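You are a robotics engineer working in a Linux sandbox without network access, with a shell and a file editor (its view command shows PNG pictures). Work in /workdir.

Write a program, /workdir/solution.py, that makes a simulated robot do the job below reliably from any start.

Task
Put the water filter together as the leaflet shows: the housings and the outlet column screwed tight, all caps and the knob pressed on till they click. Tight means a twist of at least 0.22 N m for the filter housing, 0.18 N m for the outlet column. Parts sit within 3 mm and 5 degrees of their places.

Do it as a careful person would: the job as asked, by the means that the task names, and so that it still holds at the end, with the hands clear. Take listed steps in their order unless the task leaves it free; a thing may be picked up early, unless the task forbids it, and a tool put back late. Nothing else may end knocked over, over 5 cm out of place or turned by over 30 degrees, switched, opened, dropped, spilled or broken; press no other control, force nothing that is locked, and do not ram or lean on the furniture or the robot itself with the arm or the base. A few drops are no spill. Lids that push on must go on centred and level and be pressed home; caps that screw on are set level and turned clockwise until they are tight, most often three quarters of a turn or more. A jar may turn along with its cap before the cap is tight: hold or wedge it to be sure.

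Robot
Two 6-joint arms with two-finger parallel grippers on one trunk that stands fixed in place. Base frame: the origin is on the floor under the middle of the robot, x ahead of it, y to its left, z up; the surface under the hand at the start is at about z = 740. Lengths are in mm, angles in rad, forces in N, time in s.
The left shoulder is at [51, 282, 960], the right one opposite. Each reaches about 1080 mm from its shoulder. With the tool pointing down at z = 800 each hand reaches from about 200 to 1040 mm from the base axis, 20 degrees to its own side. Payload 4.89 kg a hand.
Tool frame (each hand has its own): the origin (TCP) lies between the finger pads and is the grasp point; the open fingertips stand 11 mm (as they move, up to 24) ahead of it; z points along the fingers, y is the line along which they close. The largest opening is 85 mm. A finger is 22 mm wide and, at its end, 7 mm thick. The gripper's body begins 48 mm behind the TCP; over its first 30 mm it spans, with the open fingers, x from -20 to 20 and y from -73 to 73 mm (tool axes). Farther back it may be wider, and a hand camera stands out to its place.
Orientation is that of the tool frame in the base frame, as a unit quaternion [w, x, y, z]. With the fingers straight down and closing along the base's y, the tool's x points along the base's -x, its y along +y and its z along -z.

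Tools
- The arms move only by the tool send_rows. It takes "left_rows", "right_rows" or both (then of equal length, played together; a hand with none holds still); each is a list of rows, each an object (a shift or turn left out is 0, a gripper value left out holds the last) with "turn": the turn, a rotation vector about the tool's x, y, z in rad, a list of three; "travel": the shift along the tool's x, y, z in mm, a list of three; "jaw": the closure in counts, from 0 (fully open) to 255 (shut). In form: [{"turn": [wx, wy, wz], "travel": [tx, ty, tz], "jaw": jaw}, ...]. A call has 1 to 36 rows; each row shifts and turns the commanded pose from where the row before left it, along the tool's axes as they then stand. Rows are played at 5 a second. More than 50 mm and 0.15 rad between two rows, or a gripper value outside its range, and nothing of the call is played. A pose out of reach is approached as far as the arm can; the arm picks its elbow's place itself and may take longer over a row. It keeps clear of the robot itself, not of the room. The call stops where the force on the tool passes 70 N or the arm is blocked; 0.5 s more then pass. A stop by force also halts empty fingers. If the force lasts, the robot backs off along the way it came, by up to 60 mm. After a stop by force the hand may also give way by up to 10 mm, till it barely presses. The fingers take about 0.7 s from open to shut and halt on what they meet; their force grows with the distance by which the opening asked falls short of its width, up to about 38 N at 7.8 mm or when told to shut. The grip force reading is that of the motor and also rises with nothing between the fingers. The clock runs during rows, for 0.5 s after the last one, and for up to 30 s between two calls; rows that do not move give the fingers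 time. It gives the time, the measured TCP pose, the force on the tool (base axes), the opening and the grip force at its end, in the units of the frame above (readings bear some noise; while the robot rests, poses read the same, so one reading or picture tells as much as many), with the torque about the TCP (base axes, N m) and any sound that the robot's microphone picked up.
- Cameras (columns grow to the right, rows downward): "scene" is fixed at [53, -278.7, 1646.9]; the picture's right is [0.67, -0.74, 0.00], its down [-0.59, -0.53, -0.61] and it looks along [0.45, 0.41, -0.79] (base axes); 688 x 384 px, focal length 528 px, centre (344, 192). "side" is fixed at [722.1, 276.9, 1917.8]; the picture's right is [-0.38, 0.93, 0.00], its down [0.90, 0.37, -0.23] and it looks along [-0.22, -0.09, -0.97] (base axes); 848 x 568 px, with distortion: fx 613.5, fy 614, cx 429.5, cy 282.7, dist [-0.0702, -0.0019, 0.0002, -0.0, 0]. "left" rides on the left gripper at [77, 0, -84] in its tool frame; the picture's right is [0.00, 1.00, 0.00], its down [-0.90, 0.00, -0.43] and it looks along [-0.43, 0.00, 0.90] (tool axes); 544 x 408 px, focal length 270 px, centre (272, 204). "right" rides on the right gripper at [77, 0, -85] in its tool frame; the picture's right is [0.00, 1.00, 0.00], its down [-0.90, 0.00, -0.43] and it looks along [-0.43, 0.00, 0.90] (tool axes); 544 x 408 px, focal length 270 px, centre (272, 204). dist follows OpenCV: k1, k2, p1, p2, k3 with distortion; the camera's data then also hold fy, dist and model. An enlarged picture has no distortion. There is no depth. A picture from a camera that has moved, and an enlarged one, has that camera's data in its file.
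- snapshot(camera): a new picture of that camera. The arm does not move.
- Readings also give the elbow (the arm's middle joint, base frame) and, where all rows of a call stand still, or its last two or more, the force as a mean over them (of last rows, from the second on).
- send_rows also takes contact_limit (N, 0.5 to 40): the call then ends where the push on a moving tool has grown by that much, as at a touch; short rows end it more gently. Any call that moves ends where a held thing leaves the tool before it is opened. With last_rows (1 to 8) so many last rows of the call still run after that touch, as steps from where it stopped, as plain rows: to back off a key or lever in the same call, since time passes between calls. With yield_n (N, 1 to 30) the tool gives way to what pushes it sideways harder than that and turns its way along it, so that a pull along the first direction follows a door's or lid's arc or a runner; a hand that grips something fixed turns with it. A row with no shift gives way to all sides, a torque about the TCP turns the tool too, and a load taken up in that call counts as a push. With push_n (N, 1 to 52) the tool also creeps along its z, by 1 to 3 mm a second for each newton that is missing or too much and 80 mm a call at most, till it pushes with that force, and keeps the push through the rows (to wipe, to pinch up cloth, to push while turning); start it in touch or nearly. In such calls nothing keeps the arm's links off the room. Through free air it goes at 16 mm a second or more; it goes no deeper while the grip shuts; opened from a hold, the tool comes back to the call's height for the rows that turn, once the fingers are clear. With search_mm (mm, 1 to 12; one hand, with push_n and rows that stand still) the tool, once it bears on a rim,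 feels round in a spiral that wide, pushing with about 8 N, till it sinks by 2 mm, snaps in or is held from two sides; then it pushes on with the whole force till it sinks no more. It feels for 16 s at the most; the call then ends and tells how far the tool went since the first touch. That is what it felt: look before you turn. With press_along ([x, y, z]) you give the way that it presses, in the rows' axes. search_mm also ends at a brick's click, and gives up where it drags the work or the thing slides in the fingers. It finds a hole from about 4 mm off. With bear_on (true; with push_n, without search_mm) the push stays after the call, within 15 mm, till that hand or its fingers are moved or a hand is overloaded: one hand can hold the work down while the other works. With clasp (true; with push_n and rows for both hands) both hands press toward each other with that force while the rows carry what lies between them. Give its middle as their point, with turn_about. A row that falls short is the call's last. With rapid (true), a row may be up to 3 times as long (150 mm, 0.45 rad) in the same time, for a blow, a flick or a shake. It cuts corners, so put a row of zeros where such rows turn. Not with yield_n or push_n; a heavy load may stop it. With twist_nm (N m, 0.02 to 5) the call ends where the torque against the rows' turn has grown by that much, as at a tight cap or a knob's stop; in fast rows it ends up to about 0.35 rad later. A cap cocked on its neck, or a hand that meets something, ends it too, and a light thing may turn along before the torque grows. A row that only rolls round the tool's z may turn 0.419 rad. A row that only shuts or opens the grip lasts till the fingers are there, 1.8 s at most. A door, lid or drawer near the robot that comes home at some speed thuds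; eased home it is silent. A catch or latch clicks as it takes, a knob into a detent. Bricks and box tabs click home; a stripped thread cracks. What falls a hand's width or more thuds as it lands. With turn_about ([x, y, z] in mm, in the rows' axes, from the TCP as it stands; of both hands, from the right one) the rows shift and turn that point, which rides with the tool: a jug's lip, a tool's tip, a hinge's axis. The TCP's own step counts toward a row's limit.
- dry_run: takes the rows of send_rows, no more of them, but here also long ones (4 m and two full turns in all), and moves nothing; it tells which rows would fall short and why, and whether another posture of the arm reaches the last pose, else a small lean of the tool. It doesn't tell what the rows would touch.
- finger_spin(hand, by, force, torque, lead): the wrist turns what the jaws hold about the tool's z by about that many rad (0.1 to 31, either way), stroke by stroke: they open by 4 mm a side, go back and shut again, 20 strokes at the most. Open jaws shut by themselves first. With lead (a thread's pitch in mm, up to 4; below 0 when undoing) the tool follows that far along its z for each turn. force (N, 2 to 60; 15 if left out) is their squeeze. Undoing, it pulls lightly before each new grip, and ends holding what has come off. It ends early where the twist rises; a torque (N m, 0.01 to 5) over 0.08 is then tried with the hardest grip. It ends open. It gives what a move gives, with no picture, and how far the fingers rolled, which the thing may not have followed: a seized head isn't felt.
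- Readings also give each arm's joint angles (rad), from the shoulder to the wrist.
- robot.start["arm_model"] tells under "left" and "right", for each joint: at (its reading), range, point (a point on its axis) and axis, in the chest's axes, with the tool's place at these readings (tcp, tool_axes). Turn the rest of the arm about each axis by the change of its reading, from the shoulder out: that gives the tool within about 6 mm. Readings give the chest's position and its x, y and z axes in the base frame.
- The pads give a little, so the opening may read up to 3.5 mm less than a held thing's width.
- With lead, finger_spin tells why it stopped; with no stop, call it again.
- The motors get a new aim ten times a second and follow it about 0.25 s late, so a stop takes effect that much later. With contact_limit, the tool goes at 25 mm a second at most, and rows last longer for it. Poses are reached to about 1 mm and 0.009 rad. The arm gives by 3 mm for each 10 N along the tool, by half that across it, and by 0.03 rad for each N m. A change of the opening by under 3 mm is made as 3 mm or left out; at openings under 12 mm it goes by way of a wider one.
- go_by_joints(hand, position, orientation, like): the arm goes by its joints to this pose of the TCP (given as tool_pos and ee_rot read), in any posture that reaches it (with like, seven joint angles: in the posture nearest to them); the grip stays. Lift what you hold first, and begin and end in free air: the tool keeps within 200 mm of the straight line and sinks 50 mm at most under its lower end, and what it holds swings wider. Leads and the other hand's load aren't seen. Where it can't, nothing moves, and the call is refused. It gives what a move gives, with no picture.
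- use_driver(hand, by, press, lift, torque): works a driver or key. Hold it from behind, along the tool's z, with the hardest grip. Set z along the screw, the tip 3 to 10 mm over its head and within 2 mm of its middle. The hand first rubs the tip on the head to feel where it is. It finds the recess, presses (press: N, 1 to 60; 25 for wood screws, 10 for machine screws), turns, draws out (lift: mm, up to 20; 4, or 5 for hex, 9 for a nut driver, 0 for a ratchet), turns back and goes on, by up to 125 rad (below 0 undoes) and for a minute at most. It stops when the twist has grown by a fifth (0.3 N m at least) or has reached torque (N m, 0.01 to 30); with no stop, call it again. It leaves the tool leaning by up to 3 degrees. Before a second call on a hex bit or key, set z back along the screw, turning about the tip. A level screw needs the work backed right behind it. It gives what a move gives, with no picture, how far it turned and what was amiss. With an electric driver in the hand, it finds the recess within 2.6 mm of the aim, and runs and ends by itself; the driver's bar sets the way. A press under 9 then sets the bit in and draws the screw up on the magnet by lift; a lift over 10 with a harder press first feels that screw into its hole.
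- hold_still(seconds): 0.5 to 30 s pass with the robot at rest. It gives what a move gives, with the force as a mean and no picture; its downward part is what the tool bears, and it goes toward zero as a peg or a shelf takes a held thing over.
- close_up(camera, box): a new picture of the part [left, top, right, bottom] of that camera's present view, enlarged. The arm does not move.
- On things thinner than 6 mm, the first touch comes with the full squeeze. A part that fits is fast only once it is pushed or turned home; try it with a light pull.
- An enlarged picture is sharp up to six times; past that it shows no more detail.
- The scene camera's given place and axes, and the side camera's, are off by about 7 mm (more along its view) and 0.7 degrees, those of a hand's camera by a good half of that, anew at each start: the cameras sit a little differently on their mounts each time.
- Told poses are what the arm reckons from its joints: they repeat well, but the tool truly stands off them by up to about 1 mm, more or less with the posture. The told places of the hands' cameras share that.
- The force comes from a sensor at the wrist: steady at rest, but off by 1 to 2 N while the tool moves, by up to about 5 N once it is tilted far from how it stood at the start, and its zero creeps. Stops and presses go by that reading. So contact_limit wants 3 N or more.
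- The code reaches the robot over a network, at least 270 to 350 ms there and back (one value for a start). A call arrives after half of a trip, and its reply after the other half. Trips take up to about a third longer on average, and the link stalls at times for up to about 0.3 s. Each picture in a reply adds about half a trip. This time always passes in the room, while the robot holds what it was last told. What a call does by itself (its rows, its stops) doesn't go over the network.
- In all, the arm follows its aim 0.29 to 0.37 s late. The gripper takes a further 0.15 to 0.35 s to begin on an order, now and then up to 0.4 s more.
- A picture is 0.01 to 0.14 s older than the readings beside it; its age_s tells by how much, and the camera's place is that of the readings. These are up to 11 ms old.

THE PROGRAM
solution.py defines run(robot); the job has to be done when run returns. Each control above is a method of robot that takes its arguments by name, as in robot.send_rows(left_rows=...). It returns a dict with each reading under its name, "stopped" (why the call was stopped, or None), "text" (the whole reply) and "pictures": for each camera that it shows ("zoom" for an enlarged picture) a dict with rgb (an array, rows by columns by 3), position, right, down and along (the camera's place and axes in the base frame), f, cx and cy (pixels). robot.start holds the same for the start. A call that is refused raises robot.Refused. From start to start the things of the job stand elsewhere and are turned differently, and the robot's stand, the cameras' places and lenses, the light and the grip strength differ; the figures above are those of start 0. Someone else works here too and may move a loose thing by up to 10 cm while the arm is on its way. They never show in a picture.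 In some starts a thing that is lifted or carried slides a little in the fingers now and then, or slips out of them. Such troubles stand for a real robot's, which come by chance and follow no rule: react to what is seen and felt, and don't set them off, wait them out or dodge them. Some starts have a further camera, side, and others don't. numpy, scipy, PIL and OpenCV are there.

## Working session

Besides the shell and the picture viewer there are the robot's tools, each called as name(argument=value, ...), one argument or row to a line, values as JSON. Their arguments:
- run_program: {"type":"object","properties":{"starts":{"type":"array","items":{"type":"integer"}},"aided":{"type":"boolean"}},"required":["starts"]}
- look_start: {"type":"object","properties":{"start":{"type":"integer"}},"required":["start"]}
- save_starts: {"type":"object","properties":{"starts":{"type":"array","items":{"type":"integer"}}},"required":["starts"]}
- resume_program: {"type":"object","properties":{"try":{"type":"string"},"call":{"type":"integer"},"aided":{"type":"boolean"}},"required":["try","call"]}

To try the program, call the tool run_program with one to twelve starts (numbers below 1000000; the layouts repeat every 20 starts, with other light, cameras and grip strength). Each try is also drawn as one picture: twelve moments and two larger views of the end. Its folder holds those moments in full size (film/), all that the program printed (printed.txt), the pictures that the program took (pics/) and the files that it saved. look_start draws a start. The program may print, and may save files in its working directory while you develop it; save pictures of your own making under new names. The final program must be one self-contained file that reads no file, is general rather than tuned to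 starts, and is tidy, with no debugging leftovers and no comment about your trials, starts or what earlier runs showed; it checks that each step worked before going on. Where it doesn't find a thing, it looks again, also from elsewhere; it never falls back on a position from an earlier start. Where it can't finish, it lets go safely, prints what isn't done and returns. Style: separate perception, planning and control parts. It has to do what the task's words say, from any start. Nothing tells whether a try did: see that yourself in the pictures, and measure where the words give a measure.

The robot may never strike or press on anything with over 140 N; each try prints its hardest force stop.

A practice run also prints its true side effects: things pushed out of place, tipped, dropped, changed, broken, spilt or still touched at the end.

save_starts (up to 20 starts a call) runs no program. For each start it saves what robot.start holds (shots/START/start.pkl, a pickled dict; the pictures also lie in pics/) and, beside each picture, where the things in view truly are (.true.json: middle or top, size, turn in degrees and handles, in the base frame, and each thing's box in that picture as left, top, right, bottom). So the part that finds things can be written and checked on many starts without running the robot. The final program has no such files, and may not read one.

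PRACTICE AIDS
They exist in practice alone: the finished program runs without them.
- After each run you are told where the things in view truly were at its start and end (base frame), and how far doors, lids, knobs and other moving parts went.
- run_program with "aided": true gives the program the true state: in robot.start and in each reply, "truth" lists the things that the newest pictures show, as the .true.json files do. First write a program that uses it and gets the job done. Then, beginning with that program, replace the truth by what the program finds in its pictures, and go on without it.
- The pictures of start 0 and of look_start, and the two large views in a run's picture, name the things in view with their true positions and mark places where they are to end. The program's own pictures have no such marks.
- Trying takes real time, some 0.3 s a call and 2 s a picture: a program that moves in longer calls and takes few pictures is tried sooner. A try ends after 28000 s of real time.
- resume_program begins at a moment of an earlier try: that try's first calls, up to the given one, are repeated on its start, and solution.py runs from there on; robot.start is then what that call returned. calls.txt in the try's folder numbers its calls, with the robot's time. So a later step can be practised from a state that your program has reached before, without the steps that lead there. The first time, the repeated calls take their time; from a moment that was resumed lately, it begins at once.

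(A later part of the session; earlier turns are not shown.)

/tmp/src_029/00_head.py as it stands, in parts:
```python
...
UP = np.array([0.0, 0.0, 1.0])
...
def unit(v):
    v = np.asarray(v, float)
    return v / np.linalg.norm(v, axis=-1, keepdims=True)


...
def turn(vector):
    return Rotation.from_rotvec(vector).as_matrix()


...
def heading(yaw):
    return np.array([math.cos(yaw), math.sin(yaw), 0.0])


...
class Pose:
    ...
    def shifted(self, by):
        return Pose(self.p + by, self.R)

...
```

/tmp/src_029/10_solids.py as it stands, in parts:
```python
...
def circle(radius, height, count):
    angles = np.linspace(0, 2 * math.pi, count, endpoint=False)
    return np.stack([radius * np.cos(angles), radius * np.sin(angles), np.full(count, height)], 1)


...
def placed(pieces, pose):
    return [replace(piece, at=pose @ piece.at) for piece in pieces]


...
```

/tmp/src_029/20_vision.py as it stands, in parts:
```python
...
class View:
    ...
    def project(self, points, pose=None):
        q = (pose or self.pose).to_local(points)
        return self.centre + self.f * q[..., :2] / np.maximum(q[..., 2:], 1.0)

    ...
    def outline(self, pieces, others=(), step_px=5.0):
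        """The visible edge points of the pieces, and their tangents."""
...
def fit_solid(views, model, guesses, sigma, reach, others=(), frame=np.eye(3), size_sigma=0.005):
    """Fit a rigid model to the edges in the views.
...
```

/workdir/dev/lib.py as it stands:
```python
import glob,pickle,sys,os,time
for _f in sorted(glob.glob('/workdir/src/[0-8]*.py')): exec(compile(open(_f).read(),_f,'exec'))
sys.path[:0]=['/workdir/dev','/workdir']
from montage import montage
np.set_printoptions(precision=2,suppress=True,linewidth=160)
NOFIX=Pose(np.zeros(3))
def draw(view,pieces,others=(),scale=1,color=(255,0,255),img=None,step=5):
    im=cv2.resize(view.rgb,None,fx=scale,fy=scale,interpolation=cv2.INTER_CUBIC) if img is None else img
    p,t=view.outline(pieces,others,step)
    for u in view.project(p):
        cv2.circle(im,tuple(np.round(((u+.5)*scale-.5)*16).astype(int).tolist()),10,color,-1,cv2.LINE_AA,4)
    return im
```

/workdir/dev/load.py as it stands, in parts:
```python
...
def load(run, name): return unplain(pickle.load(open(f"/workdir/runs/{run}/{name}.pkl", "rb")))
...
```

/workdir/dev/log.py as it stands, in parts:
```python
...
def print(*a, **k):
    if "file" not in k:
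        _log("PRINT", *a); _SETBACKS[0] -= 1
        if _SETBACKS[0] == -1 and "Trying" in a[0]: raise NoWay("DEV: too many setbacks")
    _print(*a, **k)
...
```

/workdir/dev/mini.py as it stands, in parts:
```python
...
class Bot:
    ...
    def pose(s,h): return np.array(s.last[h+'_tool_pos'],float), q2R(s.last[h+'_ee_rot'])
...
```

```bash
cd /workdir && cat src/20_vision.py; cat dev/state.py dev/cases.py
```

```text
# ======================================================================================
# Perception: pictures, and fitting the kit's solids to their edges
# ======================================================================================

LEAST_SUPPORT, SURE_SUPPORT = 0.3, 0.45
FINE_BLUR = 1.2


def sample(image, uv, border=cv2.BORDER_REPLICATE):
    """Bilinear values of an image at pixel positions of any shape."""
    flat = uv.reshape(-1, 2).astype(np.float32)
    count = len(flat)
    grid = np.resize(flat, (max(1, -(-count // 1024)), 1024, 2))
    values = cv2.remap(image, grid[..., 0], grid[..., 1], cv2.INTER_LINEAR, borderMode=border)
    return values.reshape((-1,) + image.shape[2:])[:count].reshape(uv.shape[:-1] + image.shape[2:])


class View:
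    """A hand camera's picture. told is the camera's reported pose, pose the corrected one."""

    def __init__(self, picture, hand, correction, hand_pieces=()):
        axes = np.array([picture["right"], picture["down"], picture["along"]], float).T
        self.told = Pose(np.array(picture["position"], float), Rotation.from_matrix(axes).as_matrix())
        self.pose = self.told @ correction
        self.hand, self.hand_pieces = hand, list(hand_pieces)
        self.rgb = np.asarray(picture["rgb"])
        self.f = float(picture["f"])
        self.centre = np.array([picture["cx"], picture["cy"]], float) - 0.5
        self.size = np.array(self.rgb.shape[1::-1])
        self._gradients = {}

    def project(self, points, pose=None):
        q = (pose or self.pose).to_local(points)
        return self.centre + self.f * q[..., :2] / np.maximum(q[..., 2:], 1.0)

    def contains(self, uv, margin=3):
        return ((uv >= margin) & (uv <= self.size - 1 - margin)).all(-1)

    def pixel_size(self, point):
        return max(self.pose.to_local(point)[2], 20.0) / self.f

    def gradients(self, blur):
        """Colour gradients (rows, columns, 3) along u and v, in units of their noise."""
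        if blur not in self._gradients:
            smooth = cv2.GaussianBlur(np.sqrt(self.rgb.astype(np.float32) + 6), (0, 0), blur)
            gu, gv = cv2.Sobel(smooth, -1, 1, 0, ksize=1), cv2.Sobel(smooth, -1, 0, 1, ksize=1)
            noise = np.median(np.linalg.norm(gu[::3, ::3], axis=2)) + 0.03 / blur
            self._gradients = {key: kept for key, kept in self._gradients.items() if key == FINE_BLUR}
            self._gradients[blur] = gu / noise, gv / noise
        return self._gradients[blur]

    def hidden(self, points, pieces, margin):
        """Which points are out of sight behind the pieces."""
        toward = self.pose.p - points
        length = np.linalg.norm(toward, axis=1, keepdims=True)
        steps = np.r_[np.arange(1.0, 9.0, 1.0), np.arange(10.0, length.max(initial=12.0) - 15, 2.5)]
        steps = steps[steps > 4 * margin]
        ray = points[:, None] + np.minimum(steps[None, :], length - 15)[..., None] * (toward / length)[:, None]
        return (distance_to(pieces, ray, limit=margin + 1) < margin).any(1)

    def outline(self, pieces, others=(), step_px=5.0):
        """The visible edge points of the pieces, and their tangents."""
        points, tangents = [], []
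        for piece in pieces:
            step = step_px * self.pixel_size(piece.at.to_world(piece.sphere[0]))
            p, t = piece.edges(piece.at.to_local(self.pose.p), step)
            points.append(piece.at.to_world(p))
            tangents.append(t @ piece.at.R.T)
        points, tangents = np.concatenate(points), np.concatenate(tangents)
        keep = self.contains(self.project(points))
        keep[keep] = ~self.hidden(points[keep], [piece for piece in pieces if not piece.clear], -0.1)
        keep[keep] = ~self.hidden(points[keep], list(others) + self.hand_pieces, 0.3)
        return points[keep], tangents[keep]

    def normals(self, points, tangents):
        uv = self.project(points)
        along = unit(self.project(points + 0.1 * tangents) - uv + 1e-9)
        return uv, np.stack([along[:, 1], -along[:, 0]], 1)

    def edge_strength(self, uv, normals, blur, smear=(0.0,)):
        """How strongly the colour changes along the normals and not across them."""
        gu, gv = self.gradients(blur)
        nu, nv = normals[..., :1], normals[..., 1:]
        tangents = np.concatenate([-nv, nu], -1)
        du = sum(sample(gu, uv + s * tangents) for s in smear) / len(smear)
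        dv = sum(sample(gv, uv + s * tangents) for s in smear) / len(smear)
        along = np.linalg.norm(du * nu + dv * nv, axis=-1)
        across = np.linalg.norm(dv * nu - du * nv, axis=-1)
        return np.maximum(along - across, 0) * self.contains(uv, 1)

    def best_shift(self, points, tangents, reach_px):
        """The shift in the picture that lays the edge points best on edges, and its score."""
        stride = max(1, len(points) // 150)
        uv, normals = self.normals(points[::stride], tangents[::stride])
        shift, score = np.zeros(2), 0.0
        spacing = max(1.0, round(reach_px / 14))
        for reach, step in ((reach_px, spacing), (1.5 * spacing, max(0.5, spacing / 3))):
            line = step * np.arange(-math.ceil(reach / step), math.ceil(reach / step) + 1)
            shifts = shift + np.stack(np.meshgrid(line, line), -1).reshape(-1, 2)
            strength = self.edge_strength(uv + shifts[:, None], normals[None], max(FINE_BLUR, round(0.7 * step, 1)))
            scores = (strength / (strength + 8)).mean(1)
            shift, score = shifts[scores.argmax()], scores.max()
        return shift, score

    def match_edges(self, points, tangents, window):
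        """For each point the nearest clear edge along its normal: pixel, normal and weight."""
        uv, normals = self.normals(points, tangents)
        offsets = np.arange(-window - 0.5, window + 0.51, 0.5)
        lines = uv[:, None] + offsets[None, :, None] * normals[:, None]
        strength = self.edge_strength(lines, normals[:, None], FINE_BLUR, (-2.0, 0.0, 2.0))
        before, here, after = strength[:, :-2], strength[:, 1:-1], strength[:, 2:]
        peaks = here * (here >= before) * (here > after) * np.exp(-0.5 * (offsets[1:-1] / window) ** 2)
        rows, best = np.arange(len(uv)), peaks.argmax(1)
        a, b, c = before[rows, best], here[rows, best], after[rows, best]
        found = offsets[1:-1][best] + 0.25 * np.clip((c - a) / np.maximum(2 * b - a - c, 1e-6), -1, 1)
        weight = np.clip((b - 1.5) / 5, 0, 1) * (peaks[rows, best] > 0)
        return uv + found[:, None] * normals, normals, weight


@dataclass
class Fit:
    """A fitted pose, the share of its outline that lies on edges, and its size against the model's."""
    pose: Pose
    support: float = 0.0
    scale: float = 1.0


def solve_motion(fit, guess, sigma, frame, sightings, noise):
    """One step toward the fit that lays model points on their matched edges.

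    sigma tells how far its place, turn and size may differ from the guess.
    """
    pose = fit.pose
    offset = np.r_[frame.T @ (pose.p - guess.p), frame.T @ turn_of(pose.R @ guess.R.T), fit.scale - 1]
    normal_matrix, gradient = np.diag(1 / sigma ** 2), -offset / sigma ** 2
    for view, points, spokes, (edges, normals, weight) in sightings:
        uv = view.project(points)
        error = dot(edges - uv, normals)
        moves = [*frame.T, *(np.cross(axis, points - pose.p) for axis in frame.T), spokes]
        slope = np.stack([dot(view.project(points + 1e-3 * move) - uv, normals) / 1e-3 for move in moves], 1)
        weight = weight / (1 + (error / noise) ** 2) / 0.5 ** 2 * min(1.0, 60 / max(len(points), 1))
        normal_matrix += slope.T @ (slope * weight[:, None])
        gradient += slope.T @ (error * weight)
    step = np.linalg.solve(normal_matrix, gradient)
    return Fit(Pose(pose.p + frame @ step[:3], turn(frame @ step[3:6]) @ pose.R), 0.0, fit.scale + step[6])


def fit_solid(views, model, guesses, sigma, reach, others=(), frame=np.eye(3), size_sigma=0.005):
    """Fit a rigid model to the edges in the views.

    The best of the guesses, shifted by up to reach mm in the first view, is refined; sigma holds
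    how freely it moves along and about the axes of frame. others may hide it.
    """
    sigma = np.maximum(np.r_[sigma, size_sigma], 1e-5)
    first, best = views[0], None
    for guess in guesses:
        points, tangents = first.outline(placed(model, guess), others)
        if len(points) >= 8:
            shift, score = first.best_shift(points, tangents, reach / first.pixel_size(points.mean(0)))
            if best is None or score > best[0]:
                best = score, guess, points, shift
    if best is None:
        return Fit(guesses[0])
    _, guess, points, shift = best
    fit, local = Fit(guess), np.tile(guess.to_local(points), (2, 1))
    centre = local.mean(0)
    aims = np.tile(first.project(points) + shift, (2, 1)), np.repeat(np.eye(2), len(points), 0), 0.05 + 0 * local[:, 0]
    for _ in range(2):
        fit = solve_motion(fit, guess, sigma, frame, [(first, fit.pose.to_world(local), 0 * local, aims)], 1e4)

    def sighting(view, local, tangents, window):
        points = fit.pose.to_world(centre + fit.scale * (local - centre))
        return view, points, (local - centre) @ fit.pose.R.T, view.match_edges(points, tangents @ fit.pose.R.T, window)

    for window, rounds in ((4.0, 2), (2.5, 3), (1.5, 3)):
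        outlines = [(view, *view.outline(placed(model, fit.pose), others)) for view in views]
        outlines = [(view, fit.pose.to_local(p), t @ fit.pose.R) for view, p, t in outlines if len(p)]
        for _ in range(rounds):
            fit = solve_motion(fit, guess, sigma, frame, [sighting(*o, window) for o in outlines], window / 2)
    if outlines:
        fit.support = float(np.concatenate([sighting(*o, 1.5)[3][2] for o in outlines]).mean())
    return fit
_CASES = {
  185: ('eJzt3Qtc0/X+x3GuKmp5Q4+Y4qpjYZqp8bA8R7afWd5Q5JCmYV4GGw7EgTBUvCSCCtpOWi6ztLz8K628Z0XWNjLt1NHMTqZperx2Qe3g3czbf1fcYJMNcBvyej58yL77/i7fz37v/bb9tv2WE/SKKsjPZIRGHSRLTlRpRmgi1EGJ0tRUTXSf2Rp1sEqakCo3/H0iNS1xrGaasVchTU3SqFsos8alZ3calZiWIe80LitVlSzNyJBma9QNR2XIE9OUmaqMLMPyFhjmNU2pUddVysyTLNBE+83S9PJP0ORr4jQR0f7RgbM0iobqYJkqO11unCUg6XHNnAJzb6Dav4cmJiam/w0D03/RfipNwpxeLf91b+SR7x/JFGb2Ph/fZvwswVyKWNAYutUBUpWhpti0TLlp1P7pGkUDxd3GFSsa2662pWFBDx9oPU22LFcYP+KRsAHjYs0L6jzbvCD/OEdzRgfONs3bt+djKweduFEi6XLaL/HYsgy9n4WlLbH2+zlxw6REYlxX1myN4Z/hZq+XKpcmpcpVmcbtoahjKEBRz/nwTcuZP0R4oO2bncP/L9k8/GUy0/AVbRThxtlFzmdX5J/Yv3ndXOEvX6W81zo9VTjwwfgFSwbMNc/+4K1qn9KsyZcdtp6UHB9S5H8q8iV9J+2+Vp9tPyR58cvdF589+E/J9EdG/Lb3eomkUHtfYVrYDMmQgpnPHt1xqPQ2kn4/fnPHbSdtane5VtNfQe5urR9dvRAa9+Fc82yiqUWu15pgGat17M+YaymzXU+X7S+tNaFcrXLDhg5KkBoCWuGw18zY89HAxbnCuYNn7+8zfbxl+PkuDHvTdpVuyq5P9TPfGBQw49sSyY2knJ6XTvwZlWdu6zda+v3WFaac7tBfd2zmkuAjp/rpuq1KXSVKb6O7bh9Pw5DrKuTJYxSGaJZb7cAc/4GqAMOKm6sDsrrY3oGnOroDP+G3NtDZvQIAAAAAAAAAAAAAAAAAAAAAAAAAAAAAAAAAAAAAAAAAAAAAAAAAAAAAAAAAAAAAAAAAAAAAAAAAAAAAAAAAAAAAAAAAAAAAAAAAAAAAAAAAAAAAAAAAAAAAUKF6jtxyMlcXUs/hJLenCvg8xxlxFqvKTUHmYMuLmSN0tRSZg6d5M3OErnYic/A0MgdPqyhz9tFxnKeKpiBzsOVW5qqbt4uHV5A5eBqZq0WWmanVaq8Og7DdWWRK5SSLsl3Llt3MnFdDZxsEQlfjyWwyVyZ0SrvMeTN09jEgczWcJXO5ZnZdvpO5MtzOjovXkTmPkNlnzi50Pps5d0PnQuZcOJCMakLmyJynkTky52muZE6tJnOoPrfMnNJ0vdrnMudm5Cp9fMXbdd6hTJlTOs/cpNLM5TpbhAfYx6CSCSJzPsKaOUcHS+zCmOsbmfMoL1Z8J7tV5uwfdWtf5rxY8B0t3po5B+9E2D/qlntnzIO8ljmidxvEy+xDZ9tn97ZY+XdjPchbkSNzt4Mlc9ZsKe06ne8CPcybkSNz1c4aOgu7Puc9HlZhPlxIkLOGs0lKV+vNwu9MxszJnOXKJnTeGFupihNV0cQuLNDZam9fWfBhZA6eRubgaV7KHAAAAAAAAAAAAAD4AFEpb48EFeratWsPi96uizXr2rWqq6+mz2yKyFwNYopcaYhi410mMzNcsuSwEiu3/XB6VUInEhG6GsSYOdOO62aMlC6aZM/9dVfL9yFEZVVyOfAYm8zJbL6IleuQ9TQPZZrqSn4/VWb3XcNKho7M1TjlM2cN00KHrKdSKr1gVLnMlfl+K5mrJcKdZM4mXa5ye91krjYKDXeeOXcjt8zttZO5Wqd+/dDSzMWaM6ckc7idfCFzk8hcbVLfeebUNSlz5VJX2cXgtrtzMudH5moIX8lcNZwkh8TVED6QOZld5qrw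5heRqxl8LXNVeZffLnIE0GdVd+bi3R+CTeaq+MES25DxQOuz7DLX2xv7OT+7TxNUV108ufNdjjLn2fchbD89V12R4yWsL/OFzFWzcoeHRd4eEeyROXgamYOnkTl4GpmDh/EaAp5G5uBpZA6eRubgadWeOe//0DR583F3eua8PRg4UJ2ZM37z1fuZ8yNyPq46Mmf7bWsfyJwfmfNp1fLYSubghurInNqOtyuCryNz8DRHn013M3NqVzJnd2KnW3Te7nrhfdWQuTJnCnO8nltNY9tT+a8aoqa4xXdwXMxcmcg5zpzMfhq7ZDnvwR2pypmbVJbD1ZTNnO0XH8hcLVPVzJWLnMPQKCeROViROXhalTLn8JzWjtZSPnM2370mc7VMVTLnMHIyy0n87dbicuaqcIoc1BRVyJzjU/c7yZzNOdhNJ4lwmLkqnZYJNUVlj8/JnHKQufiyPyJhlzkXXvbiTlLJzDmPnDVzsTYrKZc5pdPMVdsJS+C7KvF+6y0C5yxztj+YY2rYZE5pm0UyVwu4nznXfgisfObsn/Xd7K3wVS/uMB7JXNlfD5PZZu62nAsMvsvdzzLFusxmJfF2P1pnath23wydzNPlwwvczJzrkSufObsnfba/uXnzak9XD2+oKHMLqyVz8WVSF1/lXxlGzXXrzNn9qqEbP2Bd5seDe9v9CLFhlfW9Vi98gLPMlf/t1spnrkdvR3s/1FZOM1dO5TMH2Cj/2FruwIZRD/d5uzL4KgeZK/8qU1aJyJE5OFE2c46YM2ScxHqpq7OgETlUyCZzPRw/L+vqNm/XBB9nzFxo6C12XWQO1ay+mcPw1LdVdo76pRctF7xWAgAAAAAAAAAAAAAAAAAAAAAAAAAAAAAAAAAAAAAAAAAAAAAAAAAAAAAAAAAAAAAAAAAAAAAAAAAAAAAAAAAAAAAAAAAAAAAAAAAAAAAAAAAAAAAAAAAAAAAAAAAAAAAAAAAAAAAAAAAAAAAAAAAAAAAAAAAAAAAAAAAAAAAAAAAAAAAAAAAAAAAAAAAAAAAAAAAAAAAAAAAAAAAAAAAAAAAAAAAAAAAAAIBa6pUXQs0XNCpNwmyNOihDmpyqGaFR1JmmiVDUUzRQ3B3tN0ujaJyvidNERPtHBxoaLef0arlmVfe2F2YlCua5W1v+igTjchRtFOHG2UXOZ39/3urRAd2zhQ6FoyWfhI01zz463zz7gw7miw6cbZqzr9+8c38MmhUruX9+45LrN0r01kosbYm131nF128YlUiMa8qarTH8kxrqDk5NS8uUGwqPUAfFSjNUmmnGS2OTlTLDbRJt+lNXkZaVmawcozHeTOnGqSus8uTTe98J3zlVSGv983sTv84R/rF9y964kAIXqhzw/htrowoHixNGrd2oebJYcnZM4eF5K47px8kDhi78fLj4oqU92tyvv2yuSr+y25m1vTKDdQVC7wfXx0p1lirVwZmJaRmGEYeo62QmSlOlGZoFhhX1qjfxR9WVXzSHJYai4oy3hWKRsaTXFYsVSwyNNyuscHxIw3+s+vZ5IeHStJ7tNLOEg8MyRNpAVypseHB3yw8Khor/XXxk668vHZR80HDH3s7SU/q1xYcaXfmtv7jQ0v7a3K+/YKnw4IH/Sruda6xL/+zxAnWL4dYKFWsU64wFiYZ//dCg5EOVLuhcwZqmxx/IFZ4YfN/JUZI8oU8zaer5YFcKOvvVmJHa4ibiy10WLs77oUSya/vQ+T+HbNb36vOmJrB1P/F3lvaf5n69JYj6t+Zu+mze8ePa8yv8gq9E9itb0Kuh28OTcn4sX5C6aaZcljxOrlSJEg2JzUiWjZFrXKoxt3tB95/Hq4SMbltyTkRPEjY1+P3auftcuvOZnJZEbui4OyI8L6rOyhbTxuZ21EUGvvzTg+F5Wmt/h5IZoavT/cWqDaZ+sfa/Oca2zt/SX6bGbroWeUfb/+qgxsaG0hLSlO5WWGf5qTN5E1VCi57xl0a2zhWenLRnl9+9rlRoHWFWQNiEK23natXqD76YdkmkW3z/p4O+aDs36g/L7uPtbTmFq7JTdF+eKzT2izttMbXFl+x3L9YKi5L2LPnr5WMOKmyUITfsVdwtsPuuhLse6KAS0urrvvt84DThZP/GB2UidzZh0wN7508/mx+VcvxjUfzdXcVtfxRfTD+bX7oJk4bEJm050l13rEuhsV8X39bUFvs53oQRewqzB2lPOigwKFMuTXWtqqN5f/npqchsoevi+GW7hsmEwKGZfTe+405VrxxpN2B7jForPaTdtHxfH/HRyeKw0EHqKOtef+rFPgVjxvbVXS4w9et+7t/X2BbfcLzZdPNONdn26sHyVaW0NgTFpZq+mL6uw1DDI93K1VflHcRpwjrJ7xEpS12pyTrmgpi6Q79/d0NU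0VXpcwM+bi9efjnu1+/e3aC1jnl1i3OFxYt66AJK5MZ+3axHzxrb4uuOa0oc3ODZ7JC9ValJ8ffILg/1yBb+N2z00j1ts4TcVTnx3Za5s51SXl454Wzf1VH+O9bePXLtGW1Is7kKQ7s0fU9HXmiy/4Uw8Y/jNxn7o/ZfOG9sO9uBqKM2TPgm8TsH6bsrLUuVKleJJkozFfIM12K44H8pgacMmyx53aoBs38dKvzx7I0hESvcKS/t16eKN8fN0iZfurRpiLiF7tyB0F3auFlR1uGv29C32dSNncUJT5n6xblFpraz8sKPbkttmnX0FuUlpqVmjVO6Vt6/E+7aNH1cnjAj9NmMhgsfKboenh3fs50r5V2zJGpfQUT2wBfmaN8+WOejpoNH6CZe3Hh4X/6cqPOW/rPTwrJWi5S6K2/UNfaL2w4ytcVnHCcyYGB2/5fHOto51s9IzpRniNKT013cL368rd3D/TKnC/Ufa9Ky84rYolby4ateTHBnx99TvL9Dy3ELoh7442yTdq16ip9pVTj4cuqC0mSOTM1qOHT/AF2fmeeM/TpDaca22Mmm+zb9wuKen3zr4N6W5+q97beVhR836jBNOFBwcbJUPbRobfvOXyWMdCeOn6QMGr5rTX5Ue5k8Z9+EP7QPD3zm3u1r8rXW7RmllK1IHzZc3Hl5trE/Knycqa275nh7RT7RUbb6sSrVtLTT6z8vOZIjPC1IW2Ud6FVUsu6xKwul7tSkW3R++RNTZ2hHHHg/sWBbF13cgcU7z0yZEfWnZcx1rowK6dAlQadotcbYL+540dQWX3Vc05DH52RGqHc6yGDDDLlKmqw0xDBRmu5aCp+vJ846snqmMFOecX5+m8SipY12hsz+qzvV5QU3vUcfM1zbdOaS5i0lN6L8ui19fUvM8CjrPv+9COlznd9trXsnztSvDeloajt7dP578T6F7K5fHGyxIle3WOzITrF/P5klXC1uduPY7keK+v3tT8V4l/Ya1nvGotF7xte9Z4N2wIyEt9a/JtLlXhs70tAu3Sn+vjug8YqPAnSx35n6xc3k1xsZ2s5qytghymmwzcFew/WaYoLjz/6mmSHsrPPh98Ev9RROZmaf2+jSdrJuh5lBbwjHP8/RprW+fI8+rJPu8cyk5w98nlP6fEP/wD2HW07vrFssNfWLH69rajt7vnHpmSNHktY52tEHjVWmJbiWvrlfdz5dvHymUG/38KuH4+KKtrWOmX6vS1VZt8TVmd2bd94q1z76ceN79r3gL15Z97l+HbfKo6xbYnO0X4l+Qwfx+oAmxn5dYV9T29nD1+WHZv/51oUfHFQVnJlueABzrazXW59N0J2ZLNy/fkfD+7PHFIkV8dv82rhSVrslE38ZMqtE/032yC7PNPlSsqhe2Mbg/N7ib81tvbW/y5SWob99L9ZpSnb/a2RBL/GnYZIoUZNeuiuON9bWyEMn5olvPpGSG15n10lKVqnkMuMRlNIiQ5KVpodoV/ce5ltZVmR/3EJwee+xvod1O9kv4bTevt8Zm+3XR3LafJ3lMElQYlpGhkbhbzpOkipPUlV8DOTgnPb16j3ZTFDnBRUrmzcWHt75VH74U01dqCbkb+GTLxhu9jk9838c9Z8kSWHOxuZzPxwm6TI3rHhHcZJ+x4XpOVpD/7JPX8vtNfd5yWcL9o95bOQw/ZYTI755+8Xn9YGHm8V9cXOzGY+CZCSPUbgw5q2bEz9cuap10dLTQ0WvFYmK2gc8mr1vVIOiisf8wa5vPhx2rUSyY/7CtTdenSFZdmHiT40LFknE6yd/tvvEDP3rEyIn5hnGNPqnfzbMeWOyJOW+rOhG2Yv0+ydI/BtPnKIfntbqh+xrNmOWmwYepEpTys23e4o4wM/PEMDm6oCkSM2cAvMYAhVhMTEx/Y05Nf0X7WdYQK+goreORpniqViXIjPMZ7jm3bvFpmuMy02JMS3L0pXjv7PMxKKQlJsTW0aSkJWZrTENwthKlWaqTOMy7HYfMl3n/FYd/O7eQ+sj8oTs5yJ+Ofn0FOE/q8O+fGX7HMF86FFqWYe00/8DbdNunQ==',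 1, 'let_go'),
  1375: ('eJzt3Q9wU4UdwPG0hD8C8kf5UxVq3aGipzjQKWgkT6qIRLsOJioblrQJvNTwWpMUiyezVKCAQXE86x8Y9tR57oY4x2QCg6KTmwjzuNNjnhOZoCJ4CqIeeGOwlz9N38v/JmnySr6f48Tm5f35tV/SJmnyGoxP1hkNfjNkr9HmqPLIM+SRXmOV1emU7zhcsFj2dvdYK5125e8Jzpqq++T5vsWi1TlL9g6R6ubUzhtVUVXjso+aU+f0OKwul3We7O1b4bJX1Uhuj6tO2eBKZV3/NWVvT8kWuMpK2WJYJJcWVMpN8hR5pKXA0m2RLPb1drd55tXafasUzhorL10SWNrNW2CSy8rKJp9W+P9jMXjkyqWlRcKppg3Xe9zCe/3Pe+vDFxYJgVnGC7Ky2Fto9ShDlde47f6jLqiVxT5iP9+OxQHq3RYpG/pyyGUzX3ujUThRXjX9m/OnBDb008WBDRVMibampdti/7qTehybuuz06SNm8xPfPVX451taDUHBj81tyw1xHTX79lW3WFb+KJ/2Xk67dZbT7nH7viBiD2UAsVfsw/dvYcWdwp6x1+4qLK0OHH6LzX/44nCx2Ld6SezVxy2t+tZ4Yqmw8cjQiROW1Qofr79/5erblwVWvzTe7K9PEzbve/Mrc78XPnbfffVzrR8sn7zx/B37zJsfWjftt+euMt/2jOP2MSePmJcMPmvDgoLHzXcuWXjP/l37Qp8j6/v3b7pi+1eq2ZOe1f+3aO/orBtO/jBoyvJlgdX6PrQt+Vkrg8faduzTArOEfV2Phi8PzVoZMatd+UIbK61KoAkP+4lzG6SztzQI5z/w5XNrDoiBwy9pSuKwPRftWG7Y/rq5YtWh56fuP2IefdOhFun6nuNnBj5unRtc/vDfHvlx0gPjts4Z1Wfop2vGbT1r5KaFd916cMtJ3z84Jd/gYSuH3FO0O2aLSpoRu72joeAOT6Gy48HewrrR6n/AD0X7BzzBsK5b/H8VAAAAAAAAAAAAAAAAAAAAAAAAAAAAAAAAAAAAAAAAAAAAAAAAAAAAAAAAAAAAAAAAAAAAAAAAAAAAAAAAAAAAAAAAAAAAAAAAAAAAAAAAAAAAAAAAAAAAAAAAAAAA6LBeiSRz9dwcOrqozDdHlYiP5pBtNIdsy1VzlJi/ctoc0XUmSZLqAyIWtYQ0Nzdn/cBo7gxls7U3Fx5di6a5rEdHc2cmm685pbbGAM0yKay5bEeXsDltOh27eowV23ec5WHzSFhzmui6VnMZEtpzlofNIzpuLifJBVqjuc5Ec1GjQyfqIs0ZsphgdqfMQ8k119yc2+YiLohRC9F1BXGbk/yXe73NOW4u4oIYfSXRXDJZZnfM/JOouXpfc97cNhd5SXLNpZglzXWy+M213dAFZfnYIhtIFFQSN4WJr0JznczW9jxElOZsweYaowWZBRENZCAomsu9hM21Rxfl+djOFRFBwqDifpjsVWius/mbCz3hqslK/Uysj5TlQwuvoKNBRe0p8VVorrPZNNGFLdNEl7vkkn18jua6ikB0fhGLVDlmO7mcPQ9Bc/mL5JBtNIds63ArJIc0dTCyTN0wtu061+MjB5KqI9EKCR/Ti5UczeWjzDSXeJMxdtxpc0HHaA7ZRnPoAmgOAAAAAIAznslkmthRGdt5nN+tw5lqzBh/cuWK6ckpjyGFnbe9KCw3v7OJ3BgTak6pyaYltbMlIYW9q5Mjunyhbs5mC39RTFLaouz4zrUvfSW6PBHRXL32Vc5xqF+Y2phac5L6Ba40lyeiNNeofjeHgJZwzWFSbq6e5vJNcazmooUWXRrNaW4paS4f9B40KAPN+bOjOSRDSY7mkE29M9pcSo8T01yeyWxzJpOp44dAc3kmUXPJJ6c0Z6I5JNa7d/z7EB1ozmfMmI4fgiq3wIPLmZ8SepLh5lpoDonooLnwp9BSeco2TElQ+ltC5mXw5zm/VI5B+6RtBpILNUd4ehRorjinzRkk9e+uZGIqmtMzPdzOtUeX2u9CRdI0V1xcnJGNIkM0P8+V56q5TKM5PUvUXBLRmXTf3KBcHw/UMtCc/m/naE5X8qK5XB8ONGgO2aa530pzyIJMN9eS64H8aE7PaA7ZlgfN5fpgECbT9yFacj2QH83p2RndXK4PA1Fl4Hur9iq5Hgi6l2Zzka+1zvVA0D3/t9Y0m9PI9UDQvUzczumsOe496Fy6t3MR75lTH2NHqnfcaYxcFpKBkbjPqnPpNRflfZpiNNeobi4sLe1LDdMeqUQr7e0hw7LUXH1Yc5praZtLOzqa07m0mmuMQnfN8dSX3uSqOfWLWGkuv6TTnPp1qfGbk2gOIWk0F+ONhaPtJavN8WslOpfF5jRp0Vz+SrE5KbZoe1G9R3W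wLGl6+1JNcTR3xkvteYg4yUnBc5Zo9hL51v/q5sKWpD8UzelapzWnOSFOxPkmpJjNZeJtmWhO11L73hrvRDihczOp9iKFneVE0jQnqS+nuTNedpqzRdwa2tTNJf6BsGN4HkLXUmwumXPQqfZiC4/OFrO5TLxLDrXpWszm6uM1l9R5D1V7sdkizlU3Xbs0rZPUoUuJeR8io82FnyvR9x24fSnJ5ZeY7z8X3pxX3Vysk7fGOpNrxBk6tY+lkFxeSam5pJJTN+c/EXF7cDmbFnoQv7nQeQ2lRlVz5RODp7QOF/PM6RNDZ7/O2aDQjXjNhZ6VVy5Qn8t1YnJyPRp0KkZzkvr3k8p9zbVLMjmaQ3SRzU3XPq7h+yaqeXTNlKxcjwadCn+v/vKwu5gmf3OaS0gOaVE1Z4p2x8AUvCz0qFs5vSE9/vfIGTTI35wp7AeyYIjhFyaS65Ggd7391M203ViFfdh+CckBAAAAAAAAAAAAAAAAAAAAAAAAAAAAAAAAAAAAAAAAAAAAAAAAAAAAAAAAAAAAAAAAAAAAAAAAAAAAAAAAAAAAAAAAAAAAAAAAAAAAAAAAAAAAAAAAAAAAAAAAAAAAAAAAAAAAAAAAAAAAAAAAAAAAAAAAAAAAAAAAAAAAAAAAAAAAAAAAAAAAAAAAAAAAAAAAAAAAAAAAAAAAAAAAAAAAAAAAAAAAAAAAAPLUk1OHBP5H9siVi2Wv0WV1OOUZsthjvjxS7CX2EftZDItkcUCTPEUeaSmwdFM+KFpaWvTO3sbdQnOVEFh7WPDvEsG3HXG4WOxbvST26oU3j+hv6f2gMH/G8VM/dBMDq89sCqx+aZT1LN0W+9ecZLjFXn5i4pLWl94d/pLz9BFz2yTBj1vblsef+6jZt6e6xbLyx6rM3d1ZU+O2K4N7jeVWl0dWDt9rvM8h2ZQLLIG/7pNqKmXfp6jWd82EE5rn//WFA3ctEqp2XvnIP4vt24a0PjxsZnFSEwaP8FZ3yaGfrK3YcsuS1n0f9bt465PXiqO7r624sW35wbf3rquUL9nqWelfPv7BTf6PxxdoJ/R2d1fVuJQjPsvbw11ldVpd8kplR6W9hpdu+n7AnPfNylBT2j4PPWY5PB67TflEjBSf9k34rLjKe5ZDcto9JVXWWuWq4pqEowcO0LZN+ykXkh79T6a2EcO+aK3a5Qm/uOIrt5qPBi7zfRQayOi2W50dmeUe3c4ivtuBMa44M8aYIuh1DG9vl8Ntd5XUOmrt6fR1k24mEk+l0VcXHSO8L/2M4T3Hbbc55tgl362xy+Ny2Gan01nDJP1MNkAZqLJGSm2usPD0NFd/l93tSHGssBD1NFZfl91jdUjKbV0HfyxoT/DZZxT33KubmapF5SenlKLr6pO0d6a3Sbw9xZo65d/P7HRu5SboZpzq1akm1tUnCb8p088k3rNr6jy++zcPWN2i3dWB0IRK7VB6+kG0baiqGmfdHCmNofT0lerurlXGSucrVJXrYey+RxCU++MuWSyY4XuQwWmf5Un8aIJlXctAy8tGYXk/w4p/bDhq3v/D61O/vXHAtsTT1I8/OGLt6SPmHcuMe2Z9bW9d+PLm95rmLTAXrNmz6V/r7ea/n71z49fK8ql9Vu0fKlWbnR/0PGT8zYLWcSsv3F49vrr1mrmHtrysLA9O43s8weWYLSZxzG8c3vWMt7j/tsN7Ry+8ubq7sN5atONYr6FJHPOJqU9fd1rZp3fT0UlNkyzmAwXN86aUjmq95MoNVxz5haX109nN532hLH/reNnRBwd6Wq/67pML7t50pXnEoJ9duG6gx/zo2P9s/0J9zHb/gRs9NZI98Hmv7lVoMIivioO9hbOukZcuCRxDN/G8srKyyacV/v9YDMoGSo3C+M9u9D9IIr5aPUpZr9RoeLafyX+Jb7vVRf5tBRcJ12wNv3KjYUvoysEjqaxzz5P9B+H7yGl1ewLHpdxTeUP5JMT8nF656MK1Pe5tEIrf+m6c2TRXsP04oP/Pdy8VAg/fBe9Hx1z7HuH3/aYXLBCe2DFi/8ayCuGdg8KL09ep1j4Vb+0Dxy7//tVTDUK/1Ret2rOiQnhk8B+bjZsfDa1dPSbwLSHmBo6fc9XXu5sahKJjH4rTfucSPnrxqfUDLni8fQM3J9jADU3uT656r0H4Za3julfM1cL4z/+767MBqg1MS7CB5s/edHz+TYNwfGCPxU/ZKoSmPd0vfrxItQExwQaOrrr8xG3K58A7cX3FjasrhK/MO9de9qS3fQOrE2xg3dVjd2851CDM2un6d+9PKoQVdcNPnT68vH0DuxNsoKKX8KvjwxYIhm2/bh77l8nC0vpBM/8wbFn7BvYn2MBrZbv/d/HQBcLAu27Yd6+ygc3ze550jFUdwfcJNjDz7qJDcy9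dIDw2eeq3aywWwbV346nn334suAF7sHLrqP8D1dJtng==', 19, 'snap'),
}
_run2 = run
def run(robot):
    global _STATE
    near = [c for c in _CASES if abs(c - robot.start["clock"]) < 5]
    if near:
        _STATE, index, action = _CASES[near[0]]
        plain_do = Job.do
        def do(s, step):
            if len(s.scene.fitted) == index == [(q.kind, q.x) for q in leaflet_steps()].index((step.kind, step.x)) and action != "-":
                arm = s.arms[s.busy]; part = min(s.scene.loose_of(step.kind), key=lambda p: p.middle[1]); s.scene.loose.remove(part)
                arm.grasp = Planner.holds(part, (0.0,))[0][1]; arm.heard = "snappop"
                _print("result", getattr(s, action)(arm, step), arm.heard)
                raise NoWay("DEV: case done")
            plain_do(s, step)
        Job.do = do
    _run2(robot)
"""dev/cases.py RUN:STEP:CLOCK:ACTION ... -> dev/state.py with saved states picked by the clock at resuming"""
import sys, base64, zlib
out = "_CASES = {\n"
for a in sys.argv[1:]:
    run, step, clock, action = a.split(":")
    out += "  %s: (%r, %s, %r),\n" % (clock, base64.b64encode(zlib.compress(open(f"/workdir/runs/{run}/state{int(step):02d}.pkl", "rb").read())).decode(), step, action)
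out += '''}
_run2 = run
def run(robot):
    global _STATE
    near = [c for c in _CASES if abs(c - robot.start["clock"]) < 5]
    if near:
        _STATE, index, action = _CASES[near[0]]
        plain_do = Job.do
        def do(s, step):
            if len(s.scene.fitted) == index == [(q.kind, q.x) for q in leaflet_steps()].index((step.kind, step.x)) and action != "-":
                arm = s.arms[s.busy]; part = min(s.scene.loose_of(step.kind), key=lambda p: p.middle[1]); s.scene.loose.remove(part)
                arm.grasp = Planner.holds(part, (0.0,))[0][1]; arm.heard = "snappop"
                _print("result", getattr(s, action)(arm, step), arm.heard)
                raise NoWay("DEV: case done")
            plain_do(s, step)
        Job.do = do
    _run2(robot)
'''
open("/workdir/dev/state.py", "w").write(out)
```

```bash
cd /workdir && cat dev/load.py; sed -n 1,200p dev/log.py | cut -c1-260
```

```text
exec(open('/workdir/dev/lib.py').read())
def unplain(x):
    if isinstance(x, list): return [unplain(y) for y in x]
    if isinstance(x, tuple) and x and isinstance(x[0], str):
        if x[0] == "Kind": return next(k for k in KINDS if k.name == x[1])
        if x[0] == "dict": return {unplain(k): unplain(v) for k, v in x[1]}
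        if x[0] == "View": return View(x[1], x[2], unplain(x[3]), unplain(x[4]))
        if x[0] in ("Pose", "Round", "Block", "Part"): return globals()[x[0]](**{k: unplain(v) for k, v in x[1].items()})
    return x
def load(run, name): return unplain(pickle.load(open(f"/workdir/runs/{run}/{name}.pkl", "rb")))
def kinematics_of(st):
    s=pickle.load(open(f'/workdir/shots/{st%20}/start.pkl','rb')); chest=Pose(np.array(s['chest position'],float),np.array(s['chest axes'],float).T)
    return {h:Kinematics(s['arm_model'][h],chest) for h in HANDS}
def state_of(run,i):
    d=load(run,'state%02d'%i)[0]; sc=Scene(d["table"], d["leaflets"], d["base"], d["heights"].astype(np.float32)); sc.rail,sc.loose,sc.fitted=d["rail"],d["loose"],d["fitted"]
    return sc,Planner(sc,kinematics_of(int(run.split('start')[1]))),d


# ---------------- development logging (not part of the final program) ----------------
import pickle, time, traceback
np.set_printoptions(precision=2, suppress=True, linewidth=200)
_LOG = open("log.txt", "w"); _N = [0]; _JOB = [None]; _CLOCK = [0.0]; _CALLS = [0]; _T0 = time.time()
def _log(*a):
    print("c%d t%.0f" % (_CALLS[0], _CLOCK[0]), *a, file=_LOG); _LOG.flush()
def _shot(name, view, pieces, others=()):
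    im = view.rgb.copy()
    for u in view.project(view.outline(pieces, others, 8)[0]):
        cv2.circle(im, tuple(np.round(u * 16).astype(int).tolist()), 14, (255, 0, 255), -1, cv2.LINE_AA, 4)
    _N[0] += 1; cv2.imwrite("v%03d_%s.jpg" % (_N[0], name.replace(" ", "_")), im[..., ::-1]); return "v%03d" % _N[0]
def plain(x):
        if isinstance(x, View): return ("View", dict(rgb=x.rgb, position=x.told.p, right=x.told.R[:, 0], down=x.told.R[:, 1], along=x.told.R[:, 2], f=x.f, cx=x.centre[0] + .5, cy=x.centre[1] + .5), x.hand, plain(x.told.inverse() @ x.pose), plain(x.hand_pieces)
        if isinstance(x, Kind): return ("Kind", x.name)
        if isinstance(x, (Pose, Round, Block, Part)): return (type(x).__name__, {k: plain(v) for k, v in x.__dict__.items()})
        if isinstance(x, list): return [plain(y) for y in x]
        if isinstance(x, dict): return ("dict", [(plain(k), plain(v)) for k, v in x.items()])
        return x
def unplain(x):
    if isinstance(x, list): return [unplain(y) for y in x]
    if isinstance(x, tuple) and x and isinstance(x[0], str):
        if x[0] == "Kind": return next(k for k in KINDS if k.name == x[1])
        if x[0] == "dict": return {unplain(k): unplain(v) for k, v in x[1]}
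        if x[0] in ("Pose", "Round", "Block", "Part"): return globals()[x[0]](**{k: unplain(v) for k, v in x[1].items()})
    return x
def _keep(name, *data):
    pickle.dump([plain(d) for d in data], open(name + ".pkl", "wb"))
_ALL = open("all.txt", "w"); _STATE = None
class _Robot:
    def __init__(s, r): s.r = r; s.start = r.start; s.Refused = r.Refused
    def __getattr__(s, name):
        def call(**kw):
            _CALLS[0] += 1; rep = getattr(s.r, name)(**kw); _CLOCK[0] = rep.get("clock", _CLOCK[0])
            ex = {k: str(v)[:160] for k, v in rep.items() if not k.startswith(("left_", "right_", "chest", "stopped in")) and "joints allow" not in k and k not in ("text", "pictures", "clock", "truth", "arm_model", "stops so far") and v is not None}
            if "changed by as much" in ex.get("stopped", ""): ex["stopped"] = "touch"
            h = kw.get("hand") or kw.get("camera") or ("left" if "left_rows" in kw else "right")
            if name not in ("snapshot", "close_up"):
                print("c%d t%.1f real %.0f" % (_CALLS[0], _CLOCK[0], time.time() - _T0), name, h, len(kw.get(h + "_rows", [])), {k: v for k, v in kw.items() if "rows" not in k and k != "press_along"}, "aim", _JOB[0].arms[h].aim.p, "at", rep.get(h + "_tool_pos"
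            if name not in ("snapshot", "close_up") and (ex or "push_n" in kw):
                _log("     ", name, {k: v for k, v in kw.items() if "rows" not in k and k != "press_along"}, ex, rep.get(h + "_tool_pos"), "F", rep.get(h + "_ft_force"), "open", rep.get(h + "_opening"))
            return rep
        return call
def _wrap(owner, name, after):
    get = (lambda: owner[name]) if isinstance(owner, dict) else (lambda: getattr(owner, name))
    f = get()
    def g(*a, **k):
        r = f(*a, **k); after(r, *a, **k); return r
    owner.__setitem__(name, g) if isinstance(owner, dict) else setattr(owner, name, g)
_ang = lambda T: "%.0f/%.0f" % (math.degrees(wrap(yaw_of(T.R[:, 1]) - math.pi / 2)), math.degrees(math.asin(T.R[2, 0])))
def _a_part(r, part, views, reach, others, freely=False):
    if reach == 10.0:
        n = _shot("part_" + part.kind.name, views[0], placed(part.kind.model, r.pose), others); _keep(n, part, views, reach, list(others))
        _log("   sight", n, r.pose.p, "d", r.pose.p - part.pose.p, "dyaw %.1f" % math.degrees(turn_of(r.pose.R @ part.pose.R.T)[2]), "sup %.2f scale %.3f" % (r.support, r.scale))
def _a_held(r, view, tool, kind, hold):
    n = _shot("held_" + kind.name, view, placed(kind.model, tool @ r.pose)); _keep(n, view, tool, kind, hold)
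    _log("   held ", n, "d", r.pose.p - hold.p, "turn", np.degrees(turn_of(r.pose.R @ hold.R.T)), "sup %.2f scale %.3f" % (r.support, r.scale))
def _a_guide(r, view, base, stack, guide, others):
    n = _shot("guide", view, placed(stack, r[0].pose), others); _keep(n, view, base, stack, guide, others)
    _log("   guide", n, "d", r[0].pose.p - base.p, "alone", r[1].p - r[0].pose.p, "sup %.2f scale %.3f" % (r[0].support, r[0].scale))
def _a_seated(r, view, kind, seat, others):
    n = _shot("seated_" + kind.name, view, placed(kind.model, r.pose), others); _keep(n, view, kind, seat, list(others))
    _log("   seated", n, "d", r.pose.p - seat.p, "turn", np.degrees(turn_of(r.pose.R @ seat.R.T)), "sup %.2f scale %.3f" % (r.support, r.scale))
_wrap(globals(), "fit_seated", _a_seated); _wrap(globals(), "shows_socket", lambda r, view, part: r and _log("   SOCKET"))
_wrap(globals(), "fit_part", _a_part); _wrap(globals(), "fit_held", _a_held); _wrap(globals(), "fit_guide", _a_guide)
_wrap(globals(), "calibrate", lambda r, st, b: _log("calibrated", [len(v) for v in st], r[0].p, np.degrees(turn_of(r[0].R)), r[1].p, "%.2f" % math.degrees(yaw_of(r[1].R[:, 0]))))
_wrap(Planner, "next_move", lambda T, s, step, *a: _log("NUDGE", T.part.kind.name, T.hand, T.start.p.round(), _ang(T.start), T.way, T.overlap) if isinstance(T, Nudge) else _log(T.part.kind.name, step.x, T.hand, "STAGE" if T.staged else "", T.pick.p.round(), _a
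_wrap(Job, "insert", lambda r, s, arm, step, place: _log("   insert", r, "foot %.1f" % s.foot(arm), "rest", step.rest))
_wrap(Job, "press", lambda r, s, arm, step, force, side=0, gap=0: _log("   press %.1f" % r, force, arm.heard))
_wrap(Job, "take", lambda r, s, arm, T: _log("   take", r, s.arms[T.hand].opening, s.arms[T.hand].grip))
_wrap(Job, "find_base", lambda r, s: _log("   find_base", s.scene.base.p, "%.2f" % math.degrees(yaw_of(s.scene.base.R[:, 0]))))
_wrap(Job, "overview", lambda r, s: _keep("overview", r))
_brief = lambda p: "%s/%d:%.2f" % (p.middle.round().astype(int).tolist(), math.degrees(p.pose.lean), p.score)
_wrap(Survey, "find", lambda r, s, kind, expected, known, lying: isinstance(s, Search) or _log("   find", kind.name, *map(_brief, r[:kind.count + 1])))
_wrap(Search, "guesses", lambda r, s, expected: (_log("   guesses", s.kind.name, *map(_brief, r[:4])), _keep("search%d" % _CALLS[0], s.views, s.kind, s.known, _JOB[0].scene.lookalikes(s.kind), s.floors, expected.astype(np.float16))))
def _a_best(r, s, guess):
    n = [_shot("insp_" + s.kind.name, v, r.pieces, s.known) for v in s.views][0]; _keep("insp%d" % _CALLS[0], s.views, s.kind, s.known, _JOB[0].scene.lookalikes(s.kind), s.floors, guess.mark, [guess.pose])
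    _log("   inspect", n, len(s.views), _brief(r), "rest", _brief(at_rest(r)))
_wrap(Search, "made_out", _a_best)
def _a_socket(r, view, part): _keep("socket%d_%d" % (_CALLS[0], r), view, part)
_wrap(globals(), "shows_socket", _a_socket)
def _a_survey(r, s):
    sc = s.scene; _keep("scene", sc.table, sc.leaflets, sc.base, sc.relief.heights, sc.loose, {h: (a.correction.p, a.correction.R) for h, a in s.arms.items()}, s.tone)
_wrap(Job, "survey", _a_survey)
_wrap(Job, "__init__", lambda r, s, robot: _JOB.__setitem__(0, s))
_do, _survey = Job.do, Job.survey
def _do_logged(s, step):
    sc, index = s.scene, [(q.kind, q.x) for q in leaflet_steps()].index((step.kind, step.x))
    if _STATE and index < len(sc.fitted): return
    _keep("state%02d" % index, dict(call=_CALLS[0], table=sc.table, leaflets=sc.leaflets, base=sc.base, heights=sc.relief.heights.astype(np.uint8), rail=sc.rail, loose=sc.loose, fitted=sc.fitted,
        corr={h: a.correction for h, a in s.arms.items()}, tone=s.tone, busy=s.busy, last=s.last_seen))
    _log("==== STEP", index, step.kind.name, "real %.0f" % (time.time() - _T0), "cpu %.0f" % time.process_time(), "rss %d" % (__import__("resource").getrusage(0).ru_maxrss // 1024))
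    _do(s, step)
def _survey_or_state(s):
    if not _STATE: return _survey(s)
    import base64, zlib
    d = unplain(pickle.loads(zlib.decompress(base64.b64decode(_STATE)))[0]); _CALLS[0] = d["call"]
    s.scene = Scene(d["table"], d["leaflets"], d["base"], d["heights"].astype(np.float32)); s.scene.rail, s.scene.loose, s.scene.fitted = d["rail"], d["loose"], d["fitted"]
    s.planner, s.tone, s.busy, s.last_seen = Planner(s.scene, s.kinematics), d["tone"], d["busy"], d["last"]
    for h, a in s.arms.items(): a.correction = d["corr"][h]
Job.do, Job.survey = _do_logged, _survey_or_state
_print = print; _SETBACKS = [10]
def print(*a, **k):
    if "file" not in k:
        _log("PRINT", *a); _SETBACKS[0] -= 1
        if _SETBACKS[0] == -1 and "Trying" in a[0]: raise NoWay("DEV: too many setbacks")
    _print(*a, **k)
_run = run
def run(robot):
    try: _run(_Robot(robot))
    except Exception: _log(traceback.format_exc()); raise
    _print("calls", _CALLS[0], "clock", _CLOCK[0], "real %.0f" % (time.time() - _T0))
```

```bash
cd /workdir && cat > /tmp/c1.py <<'EOF'
exec(open('/workdir/dev/load.py').read())
import glob,re,time
def cocked(view, kind, seat, others):
    guesses=[Pose(seat.p + UP * rise + kind.radius*(1-math.cos(tilt))*heading(yaw), turn(tilt * heading(yaw+math.pi/2)))
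             for rise, tilt in ((13.0, 0.15), (9.0, 0.3), (11.0,0.45), (13.0, 0.6)) for yaw in np.arange(12) * math.pi / 6]
    guesses+=[seat.shifted(UP * rise) for rise in (4.0, 8.0, 12.0, 16.0)]
    return fit_solid([view], kind.model, guesses, (1.5, 1.5, 4, .1, .1, 0), 3.0, others)
ims=[]
for run,n in [('030_start32',1),('030_start32',2),('030_start32',3),('029_start32',8)]+[(f.split('/')[1],int(m)) for f in sorted(glob.glob('runs/02[89]_*/log.txt')) if '029_start32' not in f for m,z in re.findall(r'seated v(\d+) d \[\s*\S+\s+\S+\s+(\S+?)\s*\]',open(f).read()) if float(z)>3]:
    view,kind,seat,others=load(run,'v%03d'%n)
    t=time.time()
    for name,f in (('old',fit_seated),('new',cocked)):
        r=f(view,kind,seat,others); d=r.pose.p-seat.p; hi=-unit(r.pose.axis*[1,1,0])
        edge=d@hi+kind.radius*math.cos(r.pose.lean)
        print(run,n,kind.name,name,'d',d.round(1),'lean %.2f'%r.pose.lean,'sup %.2f'%r.support,'high edge r %.1f'%edge,'low z %.1f'%(d[2]-kind.radius*math.sin(r.pose.lean)),'t%.1f'%(time.time()-t))
    im=view.rgb.copy()
    for u in view.project(view.outline(placed(kind.model,r.pose),others,8)[0]): cv2.circle(im,tuple(np.round(u*16).astype(int).tolist()),14,(255,0,255),-1,cv2.LINE_AA,4)
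    ims.append(im)
ims=(ims+[ims[0]*0]*12)[:12]
cv2.imwrite('pics/m.png',cv2.resize(np.vstack([np.hstack(ims[i:i+4]) for i in (0,4,8)]),None,fx=.72,fy=.72)[...,::-1])
EOF
python3 /tmp/c1.py
```

```text
030_start32 1 seal old d [-0.1 -0.5 12.1] lean 0.18 sup 0.55 high edge r 28.6 low z 7.0 t0.8
030_start32 1 seal new d [ 0.7  0.  12.1] lean 0.27 sup 0.80 high edge r 27.0 low z 4.4 t3.2
030_start32 2 seal old d [ 0.4 -0.5 11.4] lean 0.29 sup 0.49 high edge r 27.0 low z 3.1 t0.8
030_start32 2 seal new d [2.  0.7 9.8] lean 0.38 sup 0.62 high edge r 24.5 low z -0.8 t3.1
030_start32 3 seal old d [ 1.4  1.9 14.6] lean 0.16 sup 0.35 high edge r 25.9 low z 10.0 t0.7
030_start32 3 seal new d [ 3.6  2.2 13.2] lean 0.44 sup 0.85 high edge r 21.6 low z 1.0 t2.2
029_start32 8 seal old d [ 0.  -0.3  9.5] lean 0.25 sup 0.63 high edge r 27.9 low z 2.5 t0.6
029_start32 8 seal new d [-0.6  0.3 11.5] lean 0.23 sup 0.81 high edge r 28.1 low z 5.1 t2.1
028_start20 7 seal old d [-1.   0.6  9.3] lean 0.22 sup 0.87 high edge r 29.0 low z 3.1 t0.6
028_start20 7 seal new d [-1.1  0.6  9.5] lean 0.22 sup 0.87 high edge r 29.0 low z 3.4 t2.1
028_start25 75 outlet washer old d [ 0.5 -0.5 13. ] lean 0.22 sup 0.72 high edge r 13.7 low z 10.0 t0.7
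028_start25 75 outlet washer new d [-0.1 -0.5 13.8] lean 0.52 sup 0.85 high edge r 12.5 low z 6.8 t1.9
028_start27 11 seal old d [-0.1  0.4  9.1] lean 0.27 sup 0.83 high edge r 27.8 low z 1.5 t0.5
028_start27 11 seal new d [-0.1  0.4  9. ] lean 0.27 sup 0.83 high edge r 27.8 low z 1.5 t2.1
029_start31 17 seal old d [-0.3  0.1 10.7] lean 0.24 sup 0.93 high edge r 28.0 low z 3.9 t0.6
029_start31 17 seal new d [-0.2  0.1 10.6] lean 0.24 sup 0.93 high edge r 28.0 low z 3.8 t2.1
```

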